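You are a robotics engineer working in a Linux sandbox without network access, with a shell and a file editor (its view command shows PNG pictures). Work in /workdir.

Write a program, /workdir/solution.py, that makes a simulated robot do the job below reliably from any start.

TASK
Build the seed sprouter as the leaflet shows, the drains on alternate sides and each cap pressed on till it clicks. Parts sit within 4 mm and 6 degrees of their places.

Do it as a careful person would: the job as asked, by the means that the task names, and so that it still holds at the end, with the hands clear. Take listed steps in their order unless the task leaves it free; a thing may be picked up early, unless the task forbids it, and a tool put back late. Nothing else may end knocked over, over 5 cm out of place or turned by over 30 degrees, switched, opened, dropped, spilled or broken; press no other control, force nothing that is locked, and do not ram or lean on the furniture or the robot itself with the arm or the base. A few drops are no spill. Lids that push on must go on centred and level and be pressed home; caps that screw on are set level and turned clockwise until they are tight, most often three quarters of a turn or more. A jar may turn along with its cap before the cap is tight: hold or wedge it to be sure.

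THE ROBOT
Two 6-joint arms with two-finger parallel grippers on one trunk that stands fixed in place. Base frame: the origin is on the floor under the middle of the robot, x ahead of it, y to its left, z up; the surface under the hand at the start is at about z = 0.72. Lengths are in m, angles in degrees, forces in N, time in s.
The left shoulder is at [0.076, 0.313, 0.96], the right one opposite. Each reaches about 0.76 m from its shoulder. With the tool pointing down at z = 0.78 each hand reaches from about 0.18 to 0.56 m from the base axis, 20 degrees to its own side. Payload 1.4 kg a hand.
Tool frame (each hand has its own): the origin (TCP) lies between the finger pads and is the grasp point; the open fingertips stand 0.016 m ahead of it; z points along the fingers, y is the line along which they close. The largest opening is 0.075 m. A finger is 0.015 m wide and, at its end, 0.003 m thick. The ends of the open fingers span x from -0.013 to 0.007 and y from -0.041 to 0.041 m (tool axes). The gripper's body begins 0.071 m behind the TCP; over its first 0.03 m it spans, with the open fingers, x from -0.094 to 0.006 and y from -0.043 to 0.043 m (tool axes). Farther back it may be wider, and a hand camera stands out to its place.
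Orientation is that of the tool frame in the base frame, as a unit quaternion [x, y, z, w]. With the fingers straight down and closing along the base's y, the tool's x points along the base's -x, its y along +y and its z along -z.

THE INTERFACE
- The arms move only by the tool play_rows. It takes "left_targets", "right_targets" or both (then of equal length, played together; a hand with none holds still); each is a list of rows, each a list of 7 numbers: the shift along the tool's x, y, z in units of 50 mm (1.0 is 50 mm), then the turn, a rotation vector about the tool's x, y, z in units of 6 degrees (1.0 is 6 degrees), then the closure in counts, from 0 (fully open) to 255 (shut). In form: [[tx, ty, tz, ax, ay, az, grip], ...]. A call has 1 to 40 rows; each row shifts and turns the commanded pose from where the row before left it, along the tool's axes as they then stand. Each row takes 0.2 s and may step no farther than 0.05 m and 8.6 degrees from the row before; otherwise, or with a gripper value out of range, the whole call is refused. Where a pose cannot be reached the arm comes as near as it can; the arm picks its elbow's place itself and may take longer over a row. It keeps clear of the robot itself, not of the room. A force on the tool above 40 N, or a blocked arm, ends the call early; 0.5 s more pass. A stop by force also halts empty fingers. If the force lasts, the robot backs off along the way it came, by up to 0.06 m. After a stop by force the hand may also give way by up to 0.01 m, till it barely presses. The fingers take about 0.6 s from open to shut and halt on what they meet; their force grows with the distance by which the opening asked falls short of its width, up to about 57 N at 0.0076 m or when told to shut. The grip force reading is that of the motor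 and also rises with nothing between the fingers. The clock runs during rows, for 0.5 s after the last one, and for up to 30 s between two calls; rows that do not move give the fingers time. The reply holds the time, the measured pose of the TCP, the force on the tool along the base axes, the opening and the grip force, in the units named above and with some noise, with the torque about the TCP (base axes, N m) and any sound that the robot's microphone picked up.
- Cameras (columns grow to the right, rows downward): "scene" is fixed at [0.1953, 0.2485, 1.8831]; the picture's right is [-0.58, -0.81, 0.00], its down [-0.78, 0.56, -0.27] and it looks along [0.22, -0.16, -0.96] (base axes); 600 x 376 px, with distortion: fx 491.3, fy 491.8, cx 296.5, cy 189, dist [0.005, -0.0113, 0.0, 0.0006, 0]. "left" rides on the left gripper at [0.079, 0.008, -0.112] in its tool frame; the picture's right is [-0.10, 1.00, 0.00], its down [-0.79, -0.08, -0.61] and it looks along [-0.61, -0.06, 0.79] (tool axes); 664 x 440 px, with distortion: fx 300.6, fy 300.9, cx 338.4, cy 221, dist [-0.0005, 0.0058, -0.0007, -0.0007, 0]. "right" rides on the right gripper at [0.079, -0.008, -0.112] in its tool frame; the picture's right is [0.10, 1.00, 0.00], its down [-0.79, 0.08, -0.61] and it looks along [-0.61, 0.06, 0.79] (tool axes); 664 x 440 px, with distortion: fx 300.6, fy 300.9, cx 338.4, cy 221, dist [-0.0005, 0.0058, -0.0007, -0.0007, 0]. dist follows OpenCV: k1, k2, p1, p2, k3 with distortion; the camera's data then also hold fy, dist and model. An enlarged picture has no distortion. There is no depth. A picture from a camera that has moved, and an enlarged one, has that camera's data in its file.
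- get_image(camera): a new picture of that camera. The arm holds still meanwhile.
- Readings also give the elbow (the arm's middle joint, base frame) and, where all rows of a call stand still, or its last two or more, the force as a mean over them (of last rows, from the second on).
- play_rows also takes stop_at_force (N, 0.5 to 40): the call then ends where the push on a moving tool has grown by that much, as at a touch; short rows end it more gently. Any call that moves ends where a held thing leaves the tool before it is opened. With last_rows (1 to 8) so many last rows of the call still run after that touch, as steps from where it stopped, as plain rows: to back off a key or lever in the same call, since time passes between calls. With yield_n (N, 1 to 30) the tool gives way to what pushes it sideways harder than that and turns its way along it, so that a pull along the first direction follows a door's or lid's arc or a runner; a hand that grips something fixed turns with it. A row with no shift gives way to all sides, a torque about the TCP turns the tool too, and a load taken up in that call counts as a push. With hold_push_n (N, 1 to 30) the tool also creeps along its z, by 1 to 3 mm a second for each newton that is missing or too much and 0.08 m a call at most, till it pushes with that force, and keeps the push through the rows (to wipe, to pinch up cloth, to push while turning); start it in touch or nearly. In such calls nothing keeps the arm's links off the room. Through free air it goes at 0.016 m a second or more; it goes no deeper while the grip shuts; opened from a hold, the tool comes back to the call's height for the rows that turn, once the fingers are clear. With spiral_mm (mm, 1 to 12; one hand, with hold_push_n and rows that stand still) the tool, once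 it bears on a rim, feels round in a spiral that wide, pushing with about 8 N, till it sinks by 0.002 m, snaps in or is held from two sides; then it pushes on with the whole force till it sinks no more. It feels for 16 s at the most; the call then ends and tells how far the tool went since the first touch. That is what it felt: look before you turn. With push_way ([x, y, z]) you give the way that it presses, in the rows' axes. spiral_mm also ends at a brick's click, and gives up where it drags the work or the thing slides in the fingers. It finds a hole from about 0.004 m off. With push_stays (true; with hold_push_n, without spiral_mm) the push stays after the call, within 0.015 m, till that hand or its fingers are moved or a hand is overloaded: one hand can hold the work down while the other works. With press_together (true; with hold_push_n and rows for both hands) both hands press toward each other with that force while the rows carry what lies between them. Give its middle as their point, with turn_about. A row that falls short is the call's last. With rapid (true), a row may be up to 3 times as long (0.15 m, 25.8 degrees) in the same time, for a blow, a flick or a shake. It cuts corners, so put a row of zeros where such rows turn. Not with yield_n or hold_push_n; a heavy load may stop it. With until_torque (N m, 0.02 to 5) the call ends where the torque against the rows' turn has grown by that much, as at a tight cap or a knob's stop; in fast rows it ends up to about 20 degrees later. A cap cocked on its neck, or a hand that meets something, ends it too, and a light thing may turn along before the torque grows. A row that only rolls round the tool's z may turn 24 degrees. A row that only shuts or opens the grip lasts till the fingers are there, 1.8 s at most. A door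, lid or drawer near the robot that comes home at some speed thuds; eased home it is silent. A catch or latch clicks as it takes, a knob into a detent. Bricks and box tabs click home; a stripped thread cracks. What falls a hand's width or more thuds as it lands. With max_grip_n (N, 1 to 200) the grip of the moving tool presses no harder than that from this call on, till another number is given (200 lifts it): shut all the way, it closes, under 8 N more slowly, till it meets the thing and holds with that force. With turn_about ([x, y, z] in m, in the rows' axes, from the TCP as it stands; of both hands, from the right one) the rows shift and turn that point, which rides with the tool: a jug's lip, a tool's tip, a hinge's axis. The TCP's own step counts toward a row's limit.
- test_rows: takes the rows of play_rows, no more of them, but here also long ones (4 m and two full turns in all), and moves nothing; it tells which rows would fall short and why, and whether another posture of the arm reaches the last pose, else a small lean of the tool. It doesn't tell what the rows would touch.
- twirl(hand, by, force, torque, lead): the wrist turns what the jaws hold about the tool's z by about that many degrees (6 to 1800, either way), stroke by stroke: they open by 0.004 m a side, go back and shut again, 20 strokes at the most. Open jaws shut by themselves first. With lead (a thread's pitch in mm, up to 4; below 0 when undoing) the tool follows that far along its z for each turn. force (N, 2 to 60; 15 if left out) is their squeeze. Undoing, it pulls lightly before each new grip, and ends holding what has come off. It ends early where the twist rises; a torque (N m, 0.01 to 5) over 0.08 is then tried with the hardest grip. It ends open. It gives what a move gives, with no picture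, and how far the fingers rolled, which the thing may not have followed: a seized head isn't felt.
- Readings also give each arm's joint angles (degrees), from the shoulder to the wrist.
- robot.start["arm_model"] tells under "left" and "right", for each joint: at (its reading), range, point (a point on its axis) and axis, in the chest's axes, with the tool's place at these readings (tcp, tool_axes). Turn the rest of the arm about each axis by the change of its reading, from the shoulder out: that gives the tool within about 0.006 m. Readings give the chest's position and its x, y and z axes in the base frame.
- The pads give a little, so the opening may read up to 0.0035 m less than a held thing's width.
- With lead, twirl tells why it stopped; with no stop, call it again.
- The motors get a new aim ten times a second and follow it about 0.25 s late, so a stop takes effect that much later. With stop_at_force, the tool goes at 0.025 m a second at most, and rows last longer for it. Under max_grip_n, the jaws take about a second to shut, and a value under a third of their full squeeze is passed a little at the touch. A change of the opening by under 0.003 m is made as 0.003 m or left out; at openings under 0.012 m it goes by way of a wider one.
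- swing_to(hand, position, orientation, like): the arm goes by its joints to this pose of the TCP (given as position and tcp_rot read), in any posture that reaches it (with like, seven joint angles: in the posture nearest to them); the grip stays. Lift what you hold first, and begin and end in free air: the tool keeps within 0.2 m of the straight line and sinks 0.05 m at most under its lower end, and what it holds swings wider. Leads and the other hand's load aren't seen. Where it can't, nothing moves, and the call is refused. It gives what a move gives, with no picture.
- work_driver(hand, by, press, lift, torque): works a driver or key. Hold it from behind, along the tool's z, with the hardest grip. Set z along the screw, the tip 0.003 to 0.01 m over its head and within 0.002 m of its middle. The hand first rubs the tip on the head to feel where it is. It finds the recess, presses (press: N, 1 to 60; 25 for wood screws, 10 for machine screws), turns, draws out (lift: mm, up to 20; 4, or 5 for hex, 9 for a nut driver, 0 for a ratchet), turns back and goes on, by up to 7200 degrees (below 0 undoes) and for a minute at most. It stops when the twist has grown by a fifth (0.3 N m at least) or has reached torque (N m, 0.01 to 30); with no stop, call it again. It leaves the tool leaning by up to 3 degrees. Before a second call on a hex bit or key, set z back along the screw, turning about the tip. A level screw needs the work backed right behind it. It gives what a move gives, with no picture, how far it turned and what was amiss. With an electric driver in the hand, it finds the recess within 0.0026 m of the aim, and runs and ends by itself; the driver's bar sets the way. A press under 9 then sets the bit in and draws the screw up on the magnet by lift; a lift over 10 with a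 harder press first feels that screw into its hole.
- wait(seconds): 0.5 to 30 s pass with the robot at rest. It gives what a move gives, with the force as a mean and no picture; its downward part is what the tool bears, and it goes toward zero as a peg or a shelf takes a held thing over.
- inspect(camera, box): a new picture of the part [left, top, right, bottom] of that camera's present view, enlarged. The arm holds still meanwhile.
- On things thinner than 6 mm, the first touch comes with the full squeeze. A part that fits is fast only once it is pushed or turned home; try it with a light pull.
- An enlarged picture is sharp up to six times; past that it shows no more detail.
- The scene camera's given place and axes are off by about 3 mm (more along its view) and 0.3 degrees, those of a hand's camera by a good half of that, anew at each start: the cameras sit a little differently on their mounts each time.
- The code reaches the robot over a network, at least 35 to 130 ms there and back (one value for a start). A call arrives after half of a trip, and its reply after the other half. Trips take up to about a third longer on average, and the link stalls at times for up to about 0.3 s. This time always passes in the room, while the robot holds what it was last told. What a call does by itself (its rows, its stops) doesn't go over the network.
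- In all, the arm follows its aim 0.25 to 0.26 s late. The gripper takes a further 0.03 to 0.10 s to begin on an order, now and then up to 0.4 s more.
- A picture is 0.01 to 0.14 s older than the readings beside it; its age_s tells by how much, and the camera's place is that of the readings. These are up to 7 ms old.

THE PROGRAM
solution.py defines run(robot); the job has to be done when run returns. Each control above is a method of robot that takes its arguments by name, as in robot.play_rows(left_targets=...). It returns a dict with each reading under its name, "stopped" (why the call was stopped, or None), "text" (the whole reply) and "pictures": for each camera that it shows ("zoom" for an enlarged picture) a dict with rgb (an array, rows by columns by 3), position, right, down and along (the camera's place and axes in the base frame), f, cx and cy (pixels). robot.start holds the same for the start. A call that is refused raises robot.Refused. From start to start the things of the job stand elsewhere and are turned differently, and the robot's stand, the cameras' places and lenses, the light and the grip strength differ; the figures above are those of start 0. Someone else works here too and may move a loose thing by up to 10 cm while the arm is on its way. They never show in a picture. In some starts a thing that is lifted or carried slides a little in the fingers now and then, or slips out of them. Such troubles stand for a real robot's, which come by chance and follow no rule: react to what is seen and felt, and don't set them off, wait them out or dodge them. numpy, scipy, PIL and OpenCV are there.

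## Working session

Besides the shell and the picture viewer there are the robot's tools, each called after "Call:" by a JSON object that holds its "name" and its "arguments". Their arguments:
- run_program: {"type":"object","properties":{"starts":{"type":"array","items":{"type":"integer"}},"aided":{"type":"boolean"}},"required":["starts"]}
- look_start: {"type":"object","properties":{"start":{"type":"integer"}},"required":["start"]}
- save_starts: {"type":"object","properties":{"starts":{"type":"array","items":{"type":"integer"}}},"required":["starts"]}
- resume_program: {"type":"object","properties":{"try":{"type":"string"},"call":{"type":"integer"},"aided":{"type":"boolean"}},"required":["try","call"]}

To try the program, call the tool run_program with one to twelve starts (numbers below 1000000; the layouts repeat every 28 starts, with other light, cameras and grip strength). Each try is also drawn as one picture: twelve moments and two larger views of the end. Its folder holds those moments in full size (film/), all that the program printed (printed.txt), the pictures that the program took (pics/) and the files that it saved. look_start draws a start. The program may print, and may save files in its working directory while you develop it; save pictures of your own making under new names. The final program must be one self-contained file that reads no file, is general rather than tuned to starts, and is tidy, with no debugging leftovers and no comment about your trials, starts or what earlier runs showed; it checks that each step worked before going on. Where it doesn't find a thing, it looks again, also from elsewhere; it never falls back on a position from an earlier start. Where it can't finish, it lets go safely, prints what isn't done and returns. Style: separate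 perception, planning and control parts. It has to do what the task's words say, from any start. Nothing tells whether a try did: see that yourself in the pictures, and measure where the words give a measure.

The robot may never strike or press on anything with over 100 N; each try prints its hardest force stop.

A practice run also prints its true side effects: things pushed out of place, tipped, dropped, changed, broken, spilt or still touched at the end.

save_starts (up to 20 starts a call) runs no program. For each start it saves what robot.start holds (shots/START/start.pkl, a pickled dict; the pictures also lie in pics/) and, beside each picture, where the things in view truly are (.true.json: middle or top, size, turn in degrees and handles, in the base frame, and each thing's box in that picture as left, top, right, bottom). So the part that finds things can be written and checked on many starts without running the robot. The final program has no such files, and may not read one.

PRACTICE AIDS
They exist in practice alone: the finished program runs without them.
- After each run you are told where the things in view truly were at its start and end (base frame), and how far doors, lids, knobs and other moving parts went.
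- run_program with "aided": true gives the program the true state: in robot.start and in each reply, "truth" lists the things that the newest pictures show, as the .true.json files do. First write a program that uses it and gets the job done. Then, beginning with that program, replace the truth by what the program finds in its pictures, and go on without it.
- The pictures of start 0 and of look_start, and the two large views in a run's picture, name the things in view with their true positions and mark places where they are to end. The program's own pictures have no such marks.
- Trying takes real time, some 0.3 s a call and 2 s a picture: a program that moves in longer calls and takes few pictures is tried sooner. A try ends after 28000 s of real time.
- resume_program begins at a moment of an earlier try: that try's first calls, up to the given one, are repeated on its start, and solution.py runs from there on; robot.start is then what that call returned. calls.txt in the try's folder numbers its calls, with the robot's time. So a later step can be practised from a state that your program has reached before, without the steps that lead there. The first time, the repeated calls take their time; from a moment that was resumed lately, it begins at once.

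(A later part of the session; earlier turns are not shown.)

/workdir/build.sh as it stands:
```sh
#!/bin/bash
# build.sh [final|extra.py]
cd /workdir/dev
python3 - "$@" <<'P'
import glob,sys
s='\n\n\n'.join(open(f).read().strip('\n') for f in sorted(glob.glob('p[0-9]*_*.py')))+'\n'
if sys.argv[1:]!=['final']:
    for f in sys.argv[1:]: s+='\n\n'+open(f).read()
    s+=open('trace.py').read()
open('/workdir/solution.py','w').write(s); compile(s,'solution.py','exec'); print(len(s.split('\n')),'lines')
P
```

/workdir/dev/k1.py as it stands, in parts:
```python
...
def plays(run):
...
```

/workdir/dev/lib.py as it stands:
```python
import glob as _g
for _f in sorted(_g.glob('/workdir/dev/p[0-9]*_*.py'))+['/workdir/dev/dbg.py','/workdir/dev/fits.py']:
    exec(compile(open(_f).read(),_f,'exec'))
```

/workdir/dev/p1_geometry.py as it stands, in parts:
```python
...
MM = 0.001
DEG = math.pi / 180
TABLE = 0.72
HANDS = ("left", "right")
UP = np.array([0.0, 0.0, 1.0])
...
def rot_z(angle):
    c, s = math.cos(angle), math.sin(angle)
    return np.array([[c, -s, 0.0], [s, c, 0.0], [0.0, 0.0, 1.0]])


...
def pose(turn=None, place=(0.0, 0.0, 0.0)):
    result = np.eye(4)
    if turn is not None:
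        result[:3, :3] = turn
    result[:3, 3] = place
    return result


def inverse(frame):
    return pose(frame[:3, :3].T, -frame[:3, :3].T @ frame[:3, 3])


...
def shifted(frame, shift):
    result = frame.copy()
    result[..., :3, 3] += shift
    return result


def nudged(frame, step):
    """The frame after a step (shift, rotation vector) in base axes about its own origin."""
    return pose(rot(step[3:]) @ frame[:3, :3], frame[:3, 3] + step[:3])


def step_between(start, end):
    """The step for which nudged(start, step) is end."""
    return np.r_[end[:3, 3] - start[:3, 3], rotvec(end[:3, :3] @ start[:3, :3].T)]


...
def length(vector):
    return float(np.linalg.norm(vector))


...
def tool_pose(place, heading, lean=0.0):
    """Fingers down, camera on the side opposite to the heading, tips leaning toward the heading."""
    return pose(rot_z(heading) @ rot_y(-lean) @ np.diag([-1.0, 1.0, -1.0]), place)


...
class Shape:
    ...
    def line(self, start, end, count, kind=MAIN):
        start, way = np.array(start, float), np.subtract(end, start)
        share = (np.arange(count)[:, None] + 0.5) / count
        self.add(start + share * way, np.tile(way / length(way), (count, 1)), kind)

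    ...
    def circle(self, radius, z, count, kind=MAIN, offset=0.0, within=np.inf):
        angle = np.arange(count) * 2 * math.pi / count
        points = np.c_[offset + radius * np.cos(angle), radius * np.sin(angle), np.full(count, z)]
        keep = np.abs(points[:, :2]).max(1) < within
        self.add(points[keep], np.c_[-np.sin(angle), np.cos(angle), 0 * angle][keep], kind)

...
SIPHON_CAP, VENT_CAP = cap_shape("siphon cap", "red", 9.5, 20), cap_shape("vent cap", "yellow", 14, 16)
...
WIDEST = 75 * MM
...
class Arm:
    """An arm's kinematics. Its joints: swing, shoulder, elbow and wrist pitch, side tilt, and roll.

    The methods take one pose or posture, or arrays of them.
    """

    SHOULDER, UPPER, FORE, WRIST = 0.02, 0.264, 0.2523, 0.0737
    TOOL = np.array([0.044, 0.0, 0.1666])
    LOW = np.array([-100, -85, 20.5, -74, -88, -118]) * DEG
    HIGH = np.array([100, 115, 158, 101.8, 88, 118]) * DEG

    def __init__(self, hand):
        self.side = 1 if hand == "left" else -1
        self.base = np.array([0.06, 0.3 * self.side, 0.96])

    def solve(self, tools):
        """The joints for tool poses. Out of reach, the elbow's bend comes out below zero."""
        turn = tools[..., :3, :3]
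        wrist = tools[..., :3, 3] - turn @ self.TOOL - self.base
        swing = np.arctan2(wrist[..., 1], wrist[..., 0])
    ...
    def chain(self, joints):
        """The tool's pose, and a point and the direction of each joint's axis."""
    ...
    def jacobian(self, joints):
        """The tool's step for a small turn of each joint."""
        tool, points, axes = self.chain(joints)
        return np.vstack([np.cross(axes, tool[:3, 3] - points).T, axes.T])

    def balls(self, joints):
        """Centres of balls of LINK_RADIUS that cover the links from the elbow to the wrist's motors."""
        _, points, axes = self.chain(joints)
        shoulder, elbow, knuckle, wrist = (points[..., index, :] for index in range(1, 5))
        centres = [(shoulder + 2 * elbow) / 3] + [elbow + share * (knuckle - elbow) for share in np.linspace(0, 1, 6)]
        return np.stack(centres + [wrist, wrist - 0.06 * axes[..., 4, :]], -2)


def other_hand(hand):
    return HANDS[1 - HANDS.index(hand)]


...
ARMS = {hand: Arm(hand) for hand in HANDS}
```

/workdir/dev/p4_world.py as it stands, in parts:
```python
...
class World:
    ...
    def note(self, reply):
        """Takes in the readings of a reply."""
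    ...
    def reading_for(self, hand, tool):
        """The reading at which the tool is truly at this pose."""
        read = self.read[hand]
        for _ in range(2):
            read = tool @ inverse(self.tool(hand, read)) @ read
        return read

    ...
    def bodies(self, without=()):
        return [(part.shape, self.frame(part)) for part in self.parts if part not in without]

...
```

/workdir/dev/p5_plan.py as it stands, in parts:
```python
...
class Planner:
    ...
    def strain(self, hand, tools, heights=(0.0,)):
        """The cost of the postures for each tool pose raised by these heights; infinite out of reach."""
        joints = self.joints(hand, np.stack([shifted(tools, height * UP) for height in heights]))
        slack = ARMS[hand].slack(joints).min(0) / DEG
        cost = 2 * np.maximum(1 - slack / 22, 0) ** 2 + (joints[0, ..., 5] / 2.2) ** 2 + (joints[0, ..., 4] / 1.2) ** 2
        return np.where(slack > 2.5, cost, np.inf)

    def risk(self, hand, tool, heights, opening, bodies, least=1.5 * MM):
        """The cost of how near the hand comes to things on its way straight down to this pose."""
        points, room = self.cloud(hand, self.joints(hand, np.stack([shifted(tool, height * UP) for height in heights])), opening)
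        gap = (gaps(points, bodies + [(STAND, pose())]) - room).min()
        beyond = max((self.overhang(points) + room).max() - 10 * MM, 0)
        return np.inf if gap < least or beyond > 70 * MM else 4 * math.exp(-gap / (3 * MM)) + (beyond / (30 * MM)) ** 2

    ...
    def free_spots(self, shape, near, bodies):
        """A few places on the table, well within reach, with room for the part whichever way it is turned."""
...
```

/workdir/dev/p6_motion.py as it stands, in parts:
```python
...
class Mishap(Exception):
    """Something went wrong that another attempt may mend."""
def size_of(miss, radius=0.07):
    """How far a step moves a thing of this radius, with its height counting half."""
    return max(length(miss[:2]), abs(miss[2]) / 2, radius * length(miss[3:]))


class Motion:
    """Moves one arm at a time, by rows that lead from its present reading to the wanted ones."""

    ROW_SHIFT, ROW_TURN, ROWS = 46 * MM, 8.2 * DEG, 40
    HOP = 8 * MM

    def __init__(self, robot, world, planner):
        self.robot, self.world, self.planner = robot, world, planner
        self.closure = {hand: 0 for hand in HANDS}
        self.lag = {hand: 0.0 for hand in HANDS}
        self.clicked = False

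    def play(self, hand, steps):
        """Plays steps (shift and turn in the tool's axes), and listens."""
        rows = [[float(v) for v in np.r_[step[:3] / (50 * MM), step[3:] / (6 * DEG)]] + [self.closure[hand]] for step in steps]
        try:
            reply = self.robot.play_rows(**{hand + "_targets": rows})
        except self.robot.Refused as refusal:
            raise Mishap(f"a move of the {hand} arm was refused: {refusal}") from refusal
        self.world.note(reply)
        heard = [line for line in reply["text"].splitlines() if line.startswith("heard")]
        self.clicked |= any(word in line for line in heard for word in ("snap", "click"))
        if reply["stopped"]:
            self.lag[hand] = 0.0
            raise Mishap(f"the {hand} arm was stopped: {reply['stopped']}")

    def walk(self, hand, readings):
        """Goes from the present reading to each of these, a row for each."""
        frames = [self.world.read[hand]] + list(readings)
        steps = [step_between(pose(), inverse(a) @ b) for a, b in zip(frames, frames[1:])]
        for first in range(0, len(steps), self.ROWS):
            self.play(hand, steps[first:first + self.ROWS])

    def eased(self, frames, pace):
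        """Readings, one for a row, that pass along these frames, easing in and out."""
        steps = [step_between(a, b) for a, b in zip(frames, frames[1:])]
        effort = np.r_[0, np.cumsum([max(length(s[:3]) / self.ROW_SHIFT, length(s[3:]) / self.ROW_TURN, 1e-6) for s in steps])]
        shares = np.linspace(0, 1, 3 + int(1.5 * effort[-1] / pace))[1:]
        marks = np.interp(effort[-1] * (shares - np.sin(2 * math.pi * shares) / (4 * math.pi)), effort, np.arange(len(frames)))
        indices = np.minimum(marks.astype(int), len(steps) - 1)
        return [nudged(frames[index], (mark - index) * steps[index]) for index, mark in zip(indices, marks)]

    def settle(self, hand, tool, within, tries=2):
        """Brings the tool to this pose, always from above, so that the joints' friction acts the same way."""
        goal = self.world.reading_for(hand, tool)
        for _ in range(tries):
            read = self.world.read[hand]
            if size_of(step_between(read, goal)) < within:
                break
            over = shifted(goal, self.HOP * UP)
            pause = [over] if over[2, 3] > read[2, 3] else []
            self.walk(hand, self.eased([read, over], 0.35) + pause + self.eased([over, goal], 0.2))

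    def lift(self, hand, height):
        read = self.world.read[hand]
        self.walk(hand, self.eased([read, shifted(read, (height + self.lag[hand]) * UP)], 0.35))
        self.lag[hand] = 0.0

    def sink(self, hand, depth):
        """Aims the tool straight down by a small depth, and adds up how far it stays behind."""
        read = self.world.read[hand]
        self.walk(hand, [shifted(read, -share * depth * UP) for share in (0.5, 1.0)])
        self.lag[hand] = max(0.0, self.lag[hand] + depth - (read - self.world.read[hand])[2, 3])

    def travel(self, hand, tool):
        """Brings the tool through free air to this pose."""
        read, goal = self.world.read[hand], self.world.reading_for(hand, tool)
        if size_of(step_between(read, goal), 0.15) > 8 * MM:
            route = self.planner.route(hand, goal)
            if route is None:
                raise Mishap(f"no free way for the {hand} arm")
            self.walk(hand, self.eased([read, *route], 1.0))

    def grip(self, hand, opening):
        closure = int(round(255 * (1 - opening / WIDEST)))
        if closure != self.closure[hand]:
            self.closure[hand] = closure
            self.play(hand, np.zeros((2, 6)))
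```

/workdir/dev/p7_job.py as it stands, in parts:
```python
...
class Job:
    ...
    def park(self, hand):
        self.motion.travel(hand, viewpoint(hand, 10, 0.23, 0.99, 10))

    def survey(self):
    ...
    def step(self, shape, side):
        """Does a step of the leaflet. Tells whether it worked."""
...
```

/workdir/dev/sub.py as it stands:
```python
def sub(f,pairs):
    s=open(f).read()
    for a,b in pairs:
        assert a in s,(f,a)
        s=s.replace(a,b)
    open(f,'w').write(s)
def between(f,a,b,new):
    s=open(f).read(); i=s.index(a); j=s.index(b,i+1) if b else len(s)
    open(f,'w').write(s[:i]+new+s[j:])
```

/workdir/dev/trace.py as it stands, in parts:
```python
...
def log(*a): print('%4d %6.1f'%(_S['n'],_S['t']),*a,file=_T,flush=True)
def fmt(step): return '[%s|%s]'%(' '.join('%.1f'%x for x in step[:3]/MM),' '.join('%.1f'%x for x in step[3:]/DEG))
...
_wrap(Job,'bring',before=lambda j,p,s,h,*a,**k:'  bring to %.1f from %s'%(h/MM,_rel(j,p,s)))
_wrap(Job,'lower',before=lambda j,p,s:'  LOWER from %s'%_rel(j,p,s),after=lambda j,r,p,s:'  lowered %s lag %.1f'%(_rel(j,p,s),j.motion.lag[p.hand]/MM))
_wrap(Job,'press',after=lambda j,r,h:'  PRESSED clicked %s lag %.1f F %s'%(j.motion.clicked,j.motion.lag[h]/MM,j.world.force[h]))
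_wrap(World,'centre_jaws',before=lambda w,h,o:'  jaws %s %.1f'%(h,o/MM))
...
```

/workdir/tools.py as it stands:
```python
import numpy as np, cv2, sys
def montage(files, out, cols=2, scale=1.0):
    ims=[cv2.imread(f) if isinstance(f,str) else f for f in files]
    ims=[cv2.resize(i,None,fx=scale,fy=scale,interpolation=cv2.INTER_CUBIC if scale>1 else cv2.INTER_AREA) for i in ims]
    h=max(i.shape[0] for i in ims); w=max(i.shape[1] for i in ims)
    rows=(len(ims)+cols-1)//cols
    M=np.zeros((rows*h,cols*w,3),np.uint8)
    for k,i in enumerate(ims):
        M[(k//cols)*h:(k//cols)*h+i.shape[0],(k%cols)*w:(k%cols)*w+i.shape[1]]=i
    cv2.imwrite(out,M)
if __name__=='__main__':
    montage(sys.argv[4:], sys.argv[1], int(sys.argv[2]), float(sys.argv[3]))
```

```bash
cd /workdir/dev && cat >> dbg.py <<'P'
def scatter(panels,cols=3,size=(380,300),path='/workdir/tmp/a.png'):
    ims=[]
    for title,series in panels:
        im=np.full((size[1],size[0],3),255,np.uint8); allp=np.vstack([np.c_[x,y] for x,y in series]); lo,hi=allp.min(0),allp.max(0); hi=np.maximum(hi,lo+1e-9)
        f=lambda p:tuple(int(v) for v in (20+(p[0]-lo[0])/(hi[0]-lo[0])*(size[0]-40),size[1]-20-(p[1]-lo[1])/(hi[1]-lo[1])*(size[1]-50)))
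        cv2.line(im,f((lo[0],0)),f((hi[0],0)),(200,200,200)); cv2.line(im,f((0,lo[1])),f((0,hi[1])),(200,200,200))
        for k,(x,y) in enumerate(series):
            for p in zip(x,y): cv2.circle(im,f(p),2,[(200,0,0),(0,0,220),(0,150,0),(0,150,200),(150,0,150),(0,0,0)][k%6],-1)
        cv2.putText(im,'%s x %.3g..%.3g y %.3g..%.3g'%(title,lo[0],hi[0],lo[1],hi[1]),(4,14),0,0.42,(0,0,0),1); ims.append(im)
    montage(ims,path,cols)
P
cat > k2.py <<'P'
from k1 import *
S=[[] for j in range(6)]
for run in sys.argv[1:]:
  for hand in HANDS:
    X=[];Y=[]
    for n,h,c,r,F,M,q in plays(run):
        if h!=hand: continue
        qq=ARMS[h].solve(r); X.append(ARMS[h].solve(c)-qq); Y.append(-ARMS[h].jacobian(qq).T@np.r_[F,M])
    X=np.array(X);Y=np.array(Y)
    print(run,hand,[np.round(np.polyfit(X[:,j],Y[:,j],1)[0],1) for j in range(6)],[np.round(1/np.polyfit(Y[:,j],X[:,j],1)[0],1) for j in range(6)])
    for j in range(6): S[j].append((X[:,j]/DEG,Y[:,j]))
scatter([('J%d'%(j+1),S[j]) for j in range(6)])
P
rm -f ../tmp/a.png; python3 k2.py 012_start0 012_start3 | sed 's/np.float64//g'
```

```text
012_start0 left [(-0.6), (346.6), (149.6), (9.6), (10.7), (7.7)] [(-21586.5), (408.3), (396.1), (67.6), (35.3), (58.3)]
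012_start0 right [(50.1), (371.9), (173.0), (4.7), (6.8), (4.5)] [(555.4), (440.3), (458.2), (236.9), (166.0), (79.4)]
012_start3 left [(66.7), (329.1), (88.9), (13.5), (8.1), (3.8)] [(564.7), (391.9), (628.1), (61.5), (57.0), (30.7)]
012_start3 right [(34.9), (310.8), (291.5), (18.9), (-4.7), (3.6)] [(385.1), (346.5), (857.8), (50.8), (-100.1), (40.5)]
```

View /workdir/tmp/a.png

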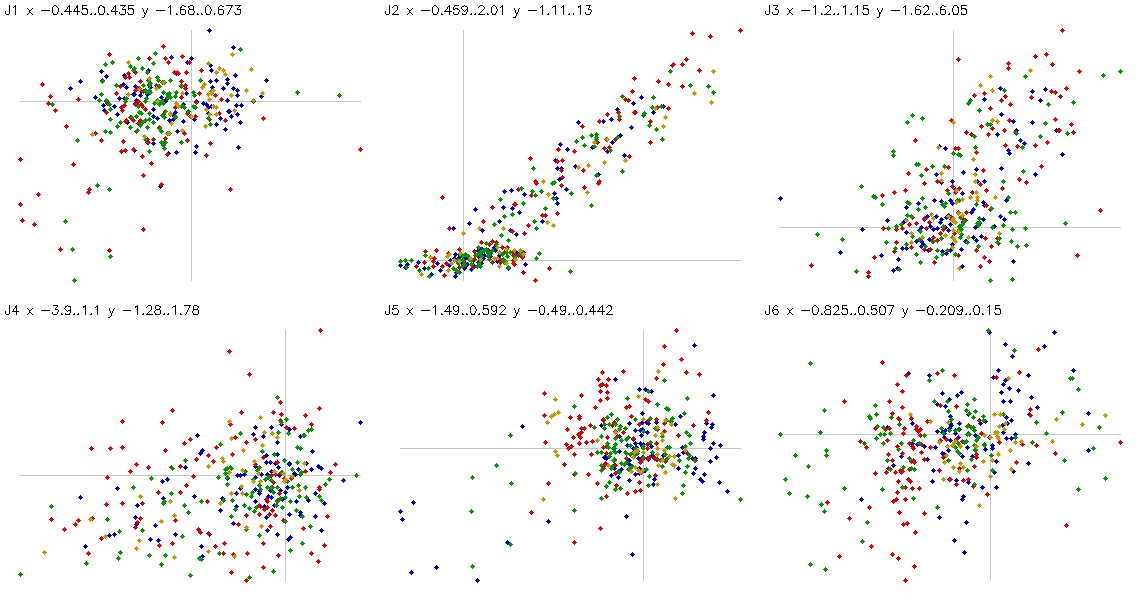

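```bash
cd /workdir/dev
python3 - <<'P'
from sub import *
between('p6_motion.py','class Motion:',None,'''class Motion:
    """Moves one arm at a time. In free air a hand is taken to be at its aim; in touch the aim is kept."""

    ROW_SHIFT, ROW_TURN, ROWS = 46 * MM, 8.2 * DEG, 40
    HOP = 8 * MM

    def __init__(self, robot, world, planner):
        self.robot, self.world, self.planner = robot, world, planner
        self.closure = {hand: 0 for hand in HANDS}
        self.aims = {}
        self.clicked = False

    def play(self, hand, steps):
        """Plays steps (shift and turn in the tool's axes), and listens."""
        rows = [[float(v) for v in np.r_[step[:3] / (50 * MM), step[3:] / (6 * DEG)]] + [self.closure[hand]] for step in steps]
        try:
            reply = self.robot.play_rows(**{hand + "_targets": rows})
        except self.robot.Refused as refusal:
            raise Mishap(f"a move of the {hand} arm was refused: {refusal}") from refusal
        self.world.note(reply)
        heard = [line for line in reply["text"].splitlines() if line.startswith("heard")]
        self.clicked |= any(word in line for line in heard for word in ("snap", "click"))
        if reply["stopped"]:
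            self.aims.pop(hand, None)
            raise Mishap(f"the {hand} arm was stopped: {reply['stopped']}")

    def aim(self, hand):
        return self.aims.get(hand, self.world.read[hand])

    def lag(self, hand):
        """How far the tool stays over its aim, because something bears it."""
        return (self.world.read[hand] - self.aim(hand))[2, 3]

    def walk(self, hand, aims, in_touch=False):
        """Leads the aim through these poses, a row for each."""
        frames = [self.aim(hand)] + list(aims)
        steps = [step_between(pose(), inverse(a) @ b) for a, b in zip(frames, frames[1:])]
        self.aims.pop(hand, None)
        for first in range(0, len(steps), self.ROWS):
            self.play(hand, steps[first:first + self.ROWS])
        if in_touch:
            self.aims[hand] = frames[-1]

    def eased(self, frames, pace):
        """Poses, one for a row, that pass along these frames, easing in and out."""
        steps = [step_between(a, b) for a, b in zip(frames, frames[1:])]
        effort = np.r_[0, np.cumsum([max(length(s[:3]) / self.ROW_SHIFT, length(s[3:]) / self.ROW_TURN, 1e-6) for s in steps])]
        shares = np.linspace(0, 1, 3 + int(1.5 * effort[-1] / pace))[1:]
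        marks = np.interp(effort[-1] * (shares - np.sin(2 * math.pi * shares) / (4 * math.pi)), effort, np.arange(len(frames)))
        indices = np.minimum(marks.astype(int), len(steps) - 1)
        return [nudged(frames[index], (mark - index) * steps[index]) for index, mark in zip(indices, marks)]

    def settle(self, hand, tool, within, tries=2):
        """Brings the tool to this pose, always from above, so that the joints' friction acts the same way."""
        goal = self.world.reading_for(hand, tool)
        for _ in range(tries):
            read = self.world.read[hand]
            if size_of(step_between(read, goal)) < within:
                break
            over = shifted(goal, self.HOP * UP)
            pause = [over] if over[2, 3] > read[2, 3] else []
            self.walk(hand, self.eased([self.aim(hand), over], 0.35) + pause + self.eased([over, goal], 0.2))

    def lift(self, hand, height):
        read = self.world.read[hand]
        self.walk(hand, self.eased([self.aim(hand), read, shifted(read, height * UP)], 0.35))

    def sink(self, hand, depth):
        """Aims the tool straight down by a small depth."""
        self.walk(hand, [shifted(self.aim(hand), -share * depth * UP) for share in (0.5, 1.0)], in_touch=True)

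    def push(self, hand, readings, force):
        """Passes along these readings with a push straight down, by aiming each soft joint as far beyond as it gives."""
        aims = [ARMS[hand].straining(reading, -force * UP) for reading in readings]
        self.walk(hand, self.eased([self.aim(hand), *aims], 0.3), in_touch=True)

    def travel(self, hand, tool):
        """Brings the tool through free air to this pose."""
        read, goal = self.world.read[hand], self.world.reading_for(hand, tool)
        if size_of(step_between(read, goal), 0.15) > 8 * MM:
            route = self.planner.route(hand, goal)
            if route is None:
                raise Mishap(f"no free way for the {hand} arm")
            self.walk(hand, self.eased([self.aim(hand), *route], 1.0))

    def grip(self, hand, opening):
        closure = int(round(255 * (1 - opening / WIDEST)))
        if closure != self.closure[hand]:
            self.closure[hand] = closure
            self.play(hand, np.zeros((2, 6)))
''')
sub('p1_geometry.py',[('''    HIGH = np.array([100, 115, 158, 101.8, 88, 118]) * DEG
''','''    HIGH = np.array([100, 115, 158, 101.8, 88, 118]) * DEG
    STIFFNESS = np.array([170.0, 400.0, 380.0, 12.0, 15.0, 15.0])
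'''),('''    def balls(self, joints):''','''    def straining(self, tool, force):
        """The aim that makes the soft joints put this force on what holds the tool at this pose."""
        joints = self.solve(tool)
        return self.chain(joints + force @ self.jacobian(joints)[:3] / self.STIFFNESS)[0]

    def balls(self, joints):''')])
P
cat > x_stiff.py <<'P'
def _x(self):
    self.survey()
    w,m,P=self.world,self.motion,self.planner
    for hand in HANDS:
        self.park(other_hand(hand))
        spots=P.free_spots(SIPHON_CAP,np.array([0.4,0.15*ARMS[hand].side,TABLE]),w.bodies())
        for lean,turn in ((38,0),(10,0),(25,60),(0,90)):
            for spot in spots:
                bearing=math.atan2(*(spot-ARMS[hand].base)[1::-1])
                tool=tool_pose((spot[0],spot[1],TABLE+25*MM),bearing+turn*DEG,lean*DEG)
                if P.strain(hand,tool,(0,0.05))<np.inf and P.risk(hand,tool,(0,0.05),0.0,w.bodies(),6*MM)<np.inf: break
            else: continue
            m.travel(hand,shifted(tool,0.05*UP)); m.settle(hand,tool,0.001)
            m.play(hand,np.zeros((5,6)))
            log('CASE',hand,lean,turn,'free',w.force[hand])
            for _ in range(12):
                if m.lag(hand)<2*MM: m.sink(hand,2.5*MM)
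            line=w.read[hand]
            for k in (12,9,16,22):
                Arm.STIFFNESS=np.array([170,400,380,k,k,k])
                for F in (6,12,18,12,2):
                    m.push(hand,[line],F)
                    if F==18:
                        m.play(hand,np.zeros((5,6))); J=ARMS[hand].jacobian(w.joints(hand))
                        o=rot_z(-w.joints(hand)[0])@w.force[hand]
                        log('RES',k,'F(out,side,up)',np.round(o,1),'drift',fmt(step_between(line,w.read[hand])),'lever',np.round(J[2,3:]/MM))
            m.lift(hand,0.06)
Job.run=_x
P
sed -i 's/j.motion.lag\[p.hand\]/j.motion.lag(p.hand)/; s/j.motion.lag\[h\]/j.motion.lag(h)/' trace.py
cd .. && ./build.sh x_stiff.py
```

```text
1856 lines
```

Call:
{"name": "run_program", "arguments": {"starts": [0,3]}}

```text
start 0: the program ran to its end; ended at 409 s after 336 calls; force stops 0; side effects: none; picture: runs/013_start0/film.png
truly, at the start (base frame, m): green seed tray middle [0.468, 0.275, 0.741], turned -12.0 degrees; white tray divider middle [0.423, -0.263, 0.739], turned -109.0 degrees; green seed tray middle [0.606, 0.548, 0.741], turned 59.0 degrees; white tray divider middle [0.41, -0.301, 0.739], turned -109.0 degrees; green seed tray middle [0.263, 0.524, 0.741], turned 140.0 degrees; white tray divider middle [0.397, -0.339, 0.739], turned -109.0 degrees; blue water tray middle [0.39, -0.117, 0.741], turned -80.0 degrees; sprouter lid middle [0.588, -0.196, 0.74], turned -88.0 degrees; red siphon cap middle [0.305, 0.185, 0.73], turned 46.0 degrees; red siphon cap middle [0.559, 0.148, 0.73], turned 58.0 degrees; red siphon cap middle [0.49, 0.438, 0.73], turned 102.0 degrees; red siphon cap middle [0.558, 0.054, 0.73], turned -55.0 degrees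; yellow vent cap middle [0.6, 0.269, 0.728], turned 163.0 degrees; white drip dish middle [0.422, 0.05, 0.743], turned -90.0 degrees; divider holder middle [0.41, -0.301, 0.728], turned -109.0 degrees; froth sieve middle [0.397, -0.45, 0.734], turned -90.0 degrees
truly, at the end (base frame, m): green seed tray middle [0.469, 0.276, 0.741], turned -12.0 degrees; white tray divider middle [0.423, -0.263, 0.739], turned -109.0 degrees; green seed tray middle [0.606, 0.548, 0.741], turned 59.0 degrees; white tray divider middle [0.41, -0.301, 0.739], turned -109.0 degrees; green seed tray middle [0.263, 0.524, 0.741], turned 140.0 degrees; white tray divider middle [0.397, -0.339, 0.739], turned -109.0 degrees; blue water tray middle [0.39, -0.117, 0.741], turned -80.0 degrees; sprouter lid middle [0.588, -0.196, 0.74], turned -88.0 degrees; red siphon cap middle [0.305, 0.185, 0.73], turned 46.0 degrees; red siphon cap middle [0.559, 0.148, 0.73], turned 58.0 degrees; red siphon cap middle [0.558, 0.054, 0.73], turned -55.0 degrees; yellow vent cap middle [0.6, 0.269, 0.728], turned 163.0 degrees; froth sieve middle [0.397, -0.45, 0.734], turned -90.0 degrees; divider holder middle [0.41, -0.301, 0.728], turned -109.0 degrees; feed hopper middle [0.517, -0.45, 0.741], turned -90.0 degrees; juicer lid middle [0.422, -0.582, 0.768], turned 90.0 degrees

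start 3: the program ran to its end; ended at 391 s after 324 calls; force stops 0; side effects: none; picture: runs/013_start3/film.png
truly, at the start (base frame, m): green seed tray middle [0.641, 0.058, 0.741], turned -169.0 degrees; white tray divider middle [0.435, -0.195, 0.739], turned -123.0 degrees; green seed tray middle [0.5, 0.377, 0.741], turned 60.0 degrees; white tray divider middle [0.414, -0.229, 0.739], turned -123.0 degrees; green seed tray middle [0.601, 0.563, 0.741], turned -110.0 degrees; white tray divider middle [0.392, -0.263, 0.739], turned -123.0 degrees; blue water tray middle [0.455, -0.056, 0.741], turned -95.0 degrees; sprouter lid middle [0.594, -0.233, 0.74], turned -92.0 degrees; red siphon cap middle [0.516, 0.23, 0.73], turned 78.0 degrees; red siphon cap middle [0.628, 0.424, 0.73], turned 5.0 degrees; red siphon cap middle [0.565, 0.202, 0.73], turned -65.0 degrees; red siphon cap middle [0.257, 0.161, 0.73], turned -61.0 degrees; yellow vent cap middle [0.645, 0.294, 0.728], turned 78.0 degrees; divider holder middle [0.414, -0.229, 0.728], turned -123.0 degrees; white drip dish middle [0.472, 0.1, 0.743], turned -90.0 degrees; froth sieve middle [0.447, -0.4, 0.734], turned -90.0 degrees
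truly, at the end (base frame, m): green seed tray middle [0.641, 0.058, 0.741], turned -169.0 degrees; white tray divider middle [0.435, -0.195, 0.739], turned -123.0 degrees; green seed tray middle [0.5, 0.377, 0.741], turned 60.0 degrees; white tray divider middle [0.414, -0.229, 0.739], turned -123.0 degrees; green seed tray middle [0.601, 0.563, 0.741], turned -110.0 degrees; white tray divider middle [0.392, -0.263, 0.739], turned -123.0 degrees; blue water tray middle [0.38, -0.028, 0.741], turned -96.0 degrees; sprouter lid middle [0.594, -0.233, 0.74], turned -92.0 degrees; red siphon cap middle [0.516, 0.23, 0.73], turned 78.0 degrees; red siphon cap middle [0.628, 0.424, 0.73], turned 5.0 degrees; red siphon cap middle [0.565, 0.202, 0.73], turned -65.0 degrees; red siphon cap middle [0.257, 0.161, 0.73], turned -61.0 degrees; yellow vent cap middle [0.645, 0.294, 0.728], turned 78.0 degrees; white drip dish middle [0.472, 0.101, 0.743], turned -90.0 degrees; divider holder middle [0.414, -0.229, 0.728], turned -123.0 degrees; froth sieve middle [0.447, -0.4, 0.734], turned -90.0 degrees
```

```bash
cd /workdir; for r in runs/013*; do grep -E "CASE|RES" $r/trace.txt | cut -c13-150 | sed 's/  */ /g'; done
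```

```text
CASE left 38 0 free [-0.8 1.2 1.7]
RES 12 F(out,side,up) [-1.5 0.6 18.7] drift [-4.4 0.7 -2.6|0.4 1.2 -0.0] lever [-118. -2. 1.]
RES 9 F(out,side,up) [ 0.8 1.2 21.3] drift [-7.6 1.3 -4.3|0.6 2.1 -0.3] lever [-114. -2. 1.]
RES 16 F(out,side,up) [-3.6 -0. 20.8] drift [-3.2 1.1 -2.4|0.3 0.9 -0.1] lever [-119. -2. 1.]
RES 22 F(out,side,up) [-5.5 0.6 20.3] drift [-2.2 -0.2 -1.3|0.3 0.4 -0.2] lever [-120. -3. 1.]
CASE left 10 0 free [-0.6 -0.3 1.3]
RES 12 F(out,side,up) [ 0.9 0. 19.6] drift [-1.2 0.0 -0.9|-0.2 -0.2 -0.0] lever [-8. -1. 0.]
RES 9 F(out,side,up) [ 2. -0.3 17.3] drift [-1.1 -0.7 -0.5|-0.1 0.0 -0.1] lever [-7. -1. 0.]
RES 16 F(out,side,up) [ 0.7 0.6 18.2] drift [-0.9 -0.2 -0.8|-0.1 0.1 -0.0] lever [-7. -1. 0.]
RES 22 F(out,side,up) [-1.4 -0.5 15.6] drift [-0.8 0.4 -0.5|-0.2 0.2 0.1] lever [-7. -1. 0.]
CASE left 25 60 free [-0.8 -0.1 1.4]
RES 12 F(out,side,up) [-0.3 -0.6 19.5] drift [-2.0 -0.8 -0.5|-0.3 0.6 -0.4] lever [-31. -30. -0.]
RES 9 F(out,side,up) [ 0.6 -0.1 20.2] drift [-3.2 -1.2 -1.0|-0.1 1.3 -0.4] lever [-27. -30. 0.]
RES 16 F(out,side,up) [-0.1 -0.7 22.1] drift [-1.5 -0.7 -0.8|0.1 0.6 -0.4] lever [-29. -32. 0.]
RES 22 F(out,side,up) [-1.8 -3. 19.7] drift [-0.8 -0.3 -0.4|0.1 0.7 -0.3] lever [-29. -31. 0.]
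CASE left 0 90 free [ 0.9 -0.9 2.3]
RES 12 F(out,side,up) [-0.3 -1. 15.1] drift [-0.7 1.0 -1.6|0.3 0.1 -0.1] lever [ 4. 41. -0.]
RES 9 F(out,side,up) [ 1.9 -0.3 15.3] drift [-0.7 1.8 -1.5|0.5 -0.1 -0.1] lever [ 3. 41. -0.]
RES 16 F(out,side,up) [-1.1 -0.2 13.4] drift [-0.2 1.4 -1.5|0.4 0.3 -0.1] lever [ 5. 41. -0.]
RES 22 F(out,side,up) [ 1.3 0.2 13.6] drift [-0.4 0.5 -1.4|0.2 -0.0 -0.3] lever [ 3. 42. -0.]
CASE right 38 0 free [-1.2 0.3 2.1]
RES 12 F(out,side,up) [-0.6 -0.5 18.7] drift [-4.9 -0.3 -4.3|-0.1 1.8 -0.1] lever [-122. -4. 1.]
RES 9 F(out,side,up) [ 6.4 0.8 12.2] drift [-6.9 0.9 -5.2|-0.2 2.7 -0.1] lever [-119. -4. 1.]
RES 16 F(out,side,up) [-2.4 -0.2 19.9] drift [-3.6 0.4 -3.2|-0.2 1.2 -0.1] lever [-124. -4. 1.]
RES 22 F(out,side,up) [-4. -0.1 17.9] drift [-2.4 0.3 -2.3|0.0 0.9 0.0] lever [-125. -4. 1.]
CASE right 10 0 free [-0.3 -0.2 1. ]
RES 12 F(out,side,up) [ 1.7 -1.2 19.8] drift [-1.1 -1.2 -0.7|-0.3 -0.1 -0.1] lever [-16. -3. 1.]
RES 9 F(out,side,up) [ 0.5 1.4 20.2] drift [-0.4 -1.9 -1.0|-0.6 -0.0 -0.6] lever [-15. -3. 1.]
RES 16 F(out,side,up) [-0.1 0.6 20.7] drift [-0.4 -1.4 -1.0|-0.4 -0.1 -0.4] lever [-16. -3. 1.]
RES 22 F(out,side,up) [-0.2 1. 19.9] drift [-0.5 -1.5 -1.0|-0.4 -0.2 -0.4] lever [-16. -3. 1.]
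CASE right 25 60 free [-1. -0.6 0.8]
RES 12 F(out,side,up) [-0.9 -0.7 20.9] drift [-1.1 -2.7 -1.3|-0.6 0.2 -0.1] lever [-29. -38. 1.]
RES 9 F(out,side,up) [ 1.8 0.4 18.4] drift [-2.0 -4.0 -1.7|-1.0 0.2 0.0] lever [-28. -37. 1.]
RES 16 F(out,side,up) [ 0.6 0.5 19.1] drift [-0.2 -2.3 -0.9|-0.5 0.2 -0.3] lever [-29. -38. 1.]
RES 22 F(out,side,up) [ 0.9 -2.5 21. ] drift [-0.9 -1.2 -1.0|-0.0 0.4 -0.1] lever [-30. -39. 1.]
CASE right 0 90 free [-1.2 0.7 1.5]
RES 12 F(out,side,up) [ 2.5 -0. 15.5] drift [-0.8 1.5 -0.9|0.3 0.0 0.2] lever [ 4. 36. 0.]
RES 9 F(out,side,up) [ 2.2 -0.6 15.2] drift [-1.0 1.3 -0.7|0.3 0.1 0.0] lever [ 4. 35. 0.]
RES 16 F(out,side,up) [-0.6 1.8 15.6] drift [-1.1 0.5 -1.0|-0.0 -0.0 0.2] lever [ 3. 36. -0.]
RES 22 F(out,side,up) [-0.6 2.4 15. ] drift [-1.2 0.2 -1.0|-0.2 0.3 0.2] lever [ 5. 37. 0.]
CASE left 38 0 free [-0.7 -0.7 1.6]
RES 12 F(out,side,up) [-2.2 0.6 17.9] drift [-3.9 0.8 -1.4|0.1 0.9 -0.1] lever [-102. -1. 0.]
RES 9 F(out,side,up) [ 1.2 -0.5 18. ] drift [-7.3 1.3 -2.7|0.3 2.1 -0.1] lever [-98. -1. 0.]
RES 16 F(out,side,up) [-7.6 1. 23.1] drift [-3.2 0.1 -1.5|0.0 0.8 -0.3] lever [-103. -1. 0.]
RES 22 F(out,side,up) [-7.6 0.7 23.4] drift [-2.1 -0.1 -1.0|-0.0 0.2 -0.3] lever [-105. -1. 0.]
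CASE left 10 0 free [-0.2 -0.1 2.5]
RES 12 F(out,side,up) [ 1.4 0.3 19.9] drift [-0.7 0.2 -1.3|-0.1 0.1 -0.0] lever [12. -2. 0.]
RES 9 F(out,side,up) [ 1.7 0.1 17.3] drift [-0.6 0.1 -1.1|-0.1 -0.1 -0.0] lever [11. -2. 1.]
RES 16 F(out,side,up) [ 1.9 -0.3 19.4] drift [-0.9 0.1 -1.2|-0.1 0.0 -0.0] lever [12. -2. 0.]
RES 22 F(out,side,up) [ 2.1 0. 17.1] drift [-0.8 0.4 -1.2|-0.1 0.0 0.1] lever [12. -2. 0.]
CASE left 25 60 free [ 0.7 -0.7 1.4]
RES 12 F(out,side,up) [ 0.3 -0.6 17.4] drift [-1.6 -0.9 -0.9|-0.2 -0.2 -0.1] lever [-22. -25. 1.]
RES 9 F(out,side,up) [-1.6 0.9 17.1] drift [-2.5 -1.7 -1.0|-0.4 -0.1 -0.2] lever [-22. -24. 1.]
RES 16 F(out,side,up) [-0.1 -0.2 17.6] drift [-1.6 -0.3 -0.8|-0.3 -0.4 -0.1] lever [-23. -24. 0.]
RES 22 F(out,side,up) [-2.6 -0.2 17.7] drift [-1.2 0.0 -0.9|-0.1 -0.0 -0.0] lever [-21. -25. 1.]
CASE left 0 90 free [ 0.7 -0.9 0.8]
RES 12 F(out,side,up) [-1.6 -0.3 19.3] drift [-0.6 1.0 -1.5|0.3 -0.0 -0.1] lever [11. 46. 1.]
RES 9 F(out,side,up) [ 0.6 -0.5 17.3] drift [-0.4 1.7 -1.1|0.6 -0.1 -0.0] lever [11. 46. 1.]
RES 16 F(out,side,up) [-1.8 1.3 18.5] drift [-0.7 0.4 -1.2|0.2 0.1 0.1] lever [11. 46. 1.]
RES 22 F(out,side,up) [-2.3 2.4 18.5] drift [-0.8 0.4 -1.3|-0.1 0.1 0.2] lever [11. 47. 1.]
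CASE right 38 0 free [-2.7 -2.7 13.8]
RES 12 F(out,side,up) [ 2.4 0.6 22.4] drift [-5.4 -4.8 -5.2|-1.0 1.3 0.2] lever [-126. -4. 2.]
RES 9 F(out,side,up) [ 4.4 0.2 19.4] drift [-5.5 -5.9 -6.4|-1.5 2.1 0.2] lever [-123. -5. 2.]
RES 16 F(out,side,up) [-2.6 0.2 23.1] drift [-3.7 -4.4 -4.4|-0.7 1.3 0.3] lever [-127. -5. 2.]
RES 22 F(out,side,up) [-3.6 0.6 21.7] drift [-2.1 -2.2 -3.0|-0.1 0.5 0.4] lever [-131. -5. 2.]
CASE right 10 0 free [-2.4 -3.2 22.2]
RES 12 F(out,side,up) [-1.1 0.5 31.7] drift [-2.6 -2.9 -3.8|-0.4 0.2 -0.1] lever [-2. -5. 1.]
RES 9 F(out,side,up) [-0.2 -0.6 32. ] drift [-2.4 -3.0 -4.0|-0.4 0.2 -0.1] lever [-2. -5. 1.]
RES 16 F(out,side,up) [-1.4 0.1 32.1] drift [-1.6 -2.8 -3.8|-0.4 0.2 -0.2] lever [-2. -5. 1.]
RES 22 F(out,side,up) [-1.5 0.3 31.5] drift [-2.4 -1.8 -3.8|-0.6 0.3 -0.1] lever [-1. -5. 1.]
CASE right 25 60 free [-1.6 -3.4 22.6]
RES 12 F(out,side,up) [-2.4 0.2 36.2] drift [-1.5 -2.6 -2.0|-0.4 0.5 -0.1] lever [-23. -38. 3.]
RES 9 F(out,side,up) [-1.2 0.8 35.2] drift [-1.3 -2.4 -2.0|-0.4 0.5 -0.1] lever [-23. -38. 3.]
RES 16 F(out,side,up) [-2.8 -0.8 35.2] drift [-1.3 -0.6 -2.0|0.2 0.4 0.0] lever [-24. -39. 2.]
RES 22 F(out,side,up) [-3.5 -2.7 36.4] drift [-1.3 0.8 -1.8|0.5 0.4 -0.0] lever [-25. -40. 2.]
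CASE right 0 90 free [ 0. 1.4 18.2]
RES 12 F(out,side,up) [ 1.3 -0.1 28.3] drift [-2.8 -1.7 -2.5|-0.4 0.3 0.0] lever [ 9. 40. 1.]
RES 9 F(out,side,up) [ 0.2 -0.1 28.7] drift [-3.0 -1.2 -2.6|-0.3 0.5 -0.1] lever [10. 39. 1.]
RES 16 F(out,side,up) [ 0.1 -0.2 28.4] drift [-2.4 -2.2 -2.4|-0.5 0.3 -0.2] lever [10. 40. 1.]
RES 22 F(out,side,up) [ 1.6 -0.1 28.6] drift [-2.0 -2.3 -2.2|-0.5 0.2 -0.2] lever [10. 40. 1.]
```

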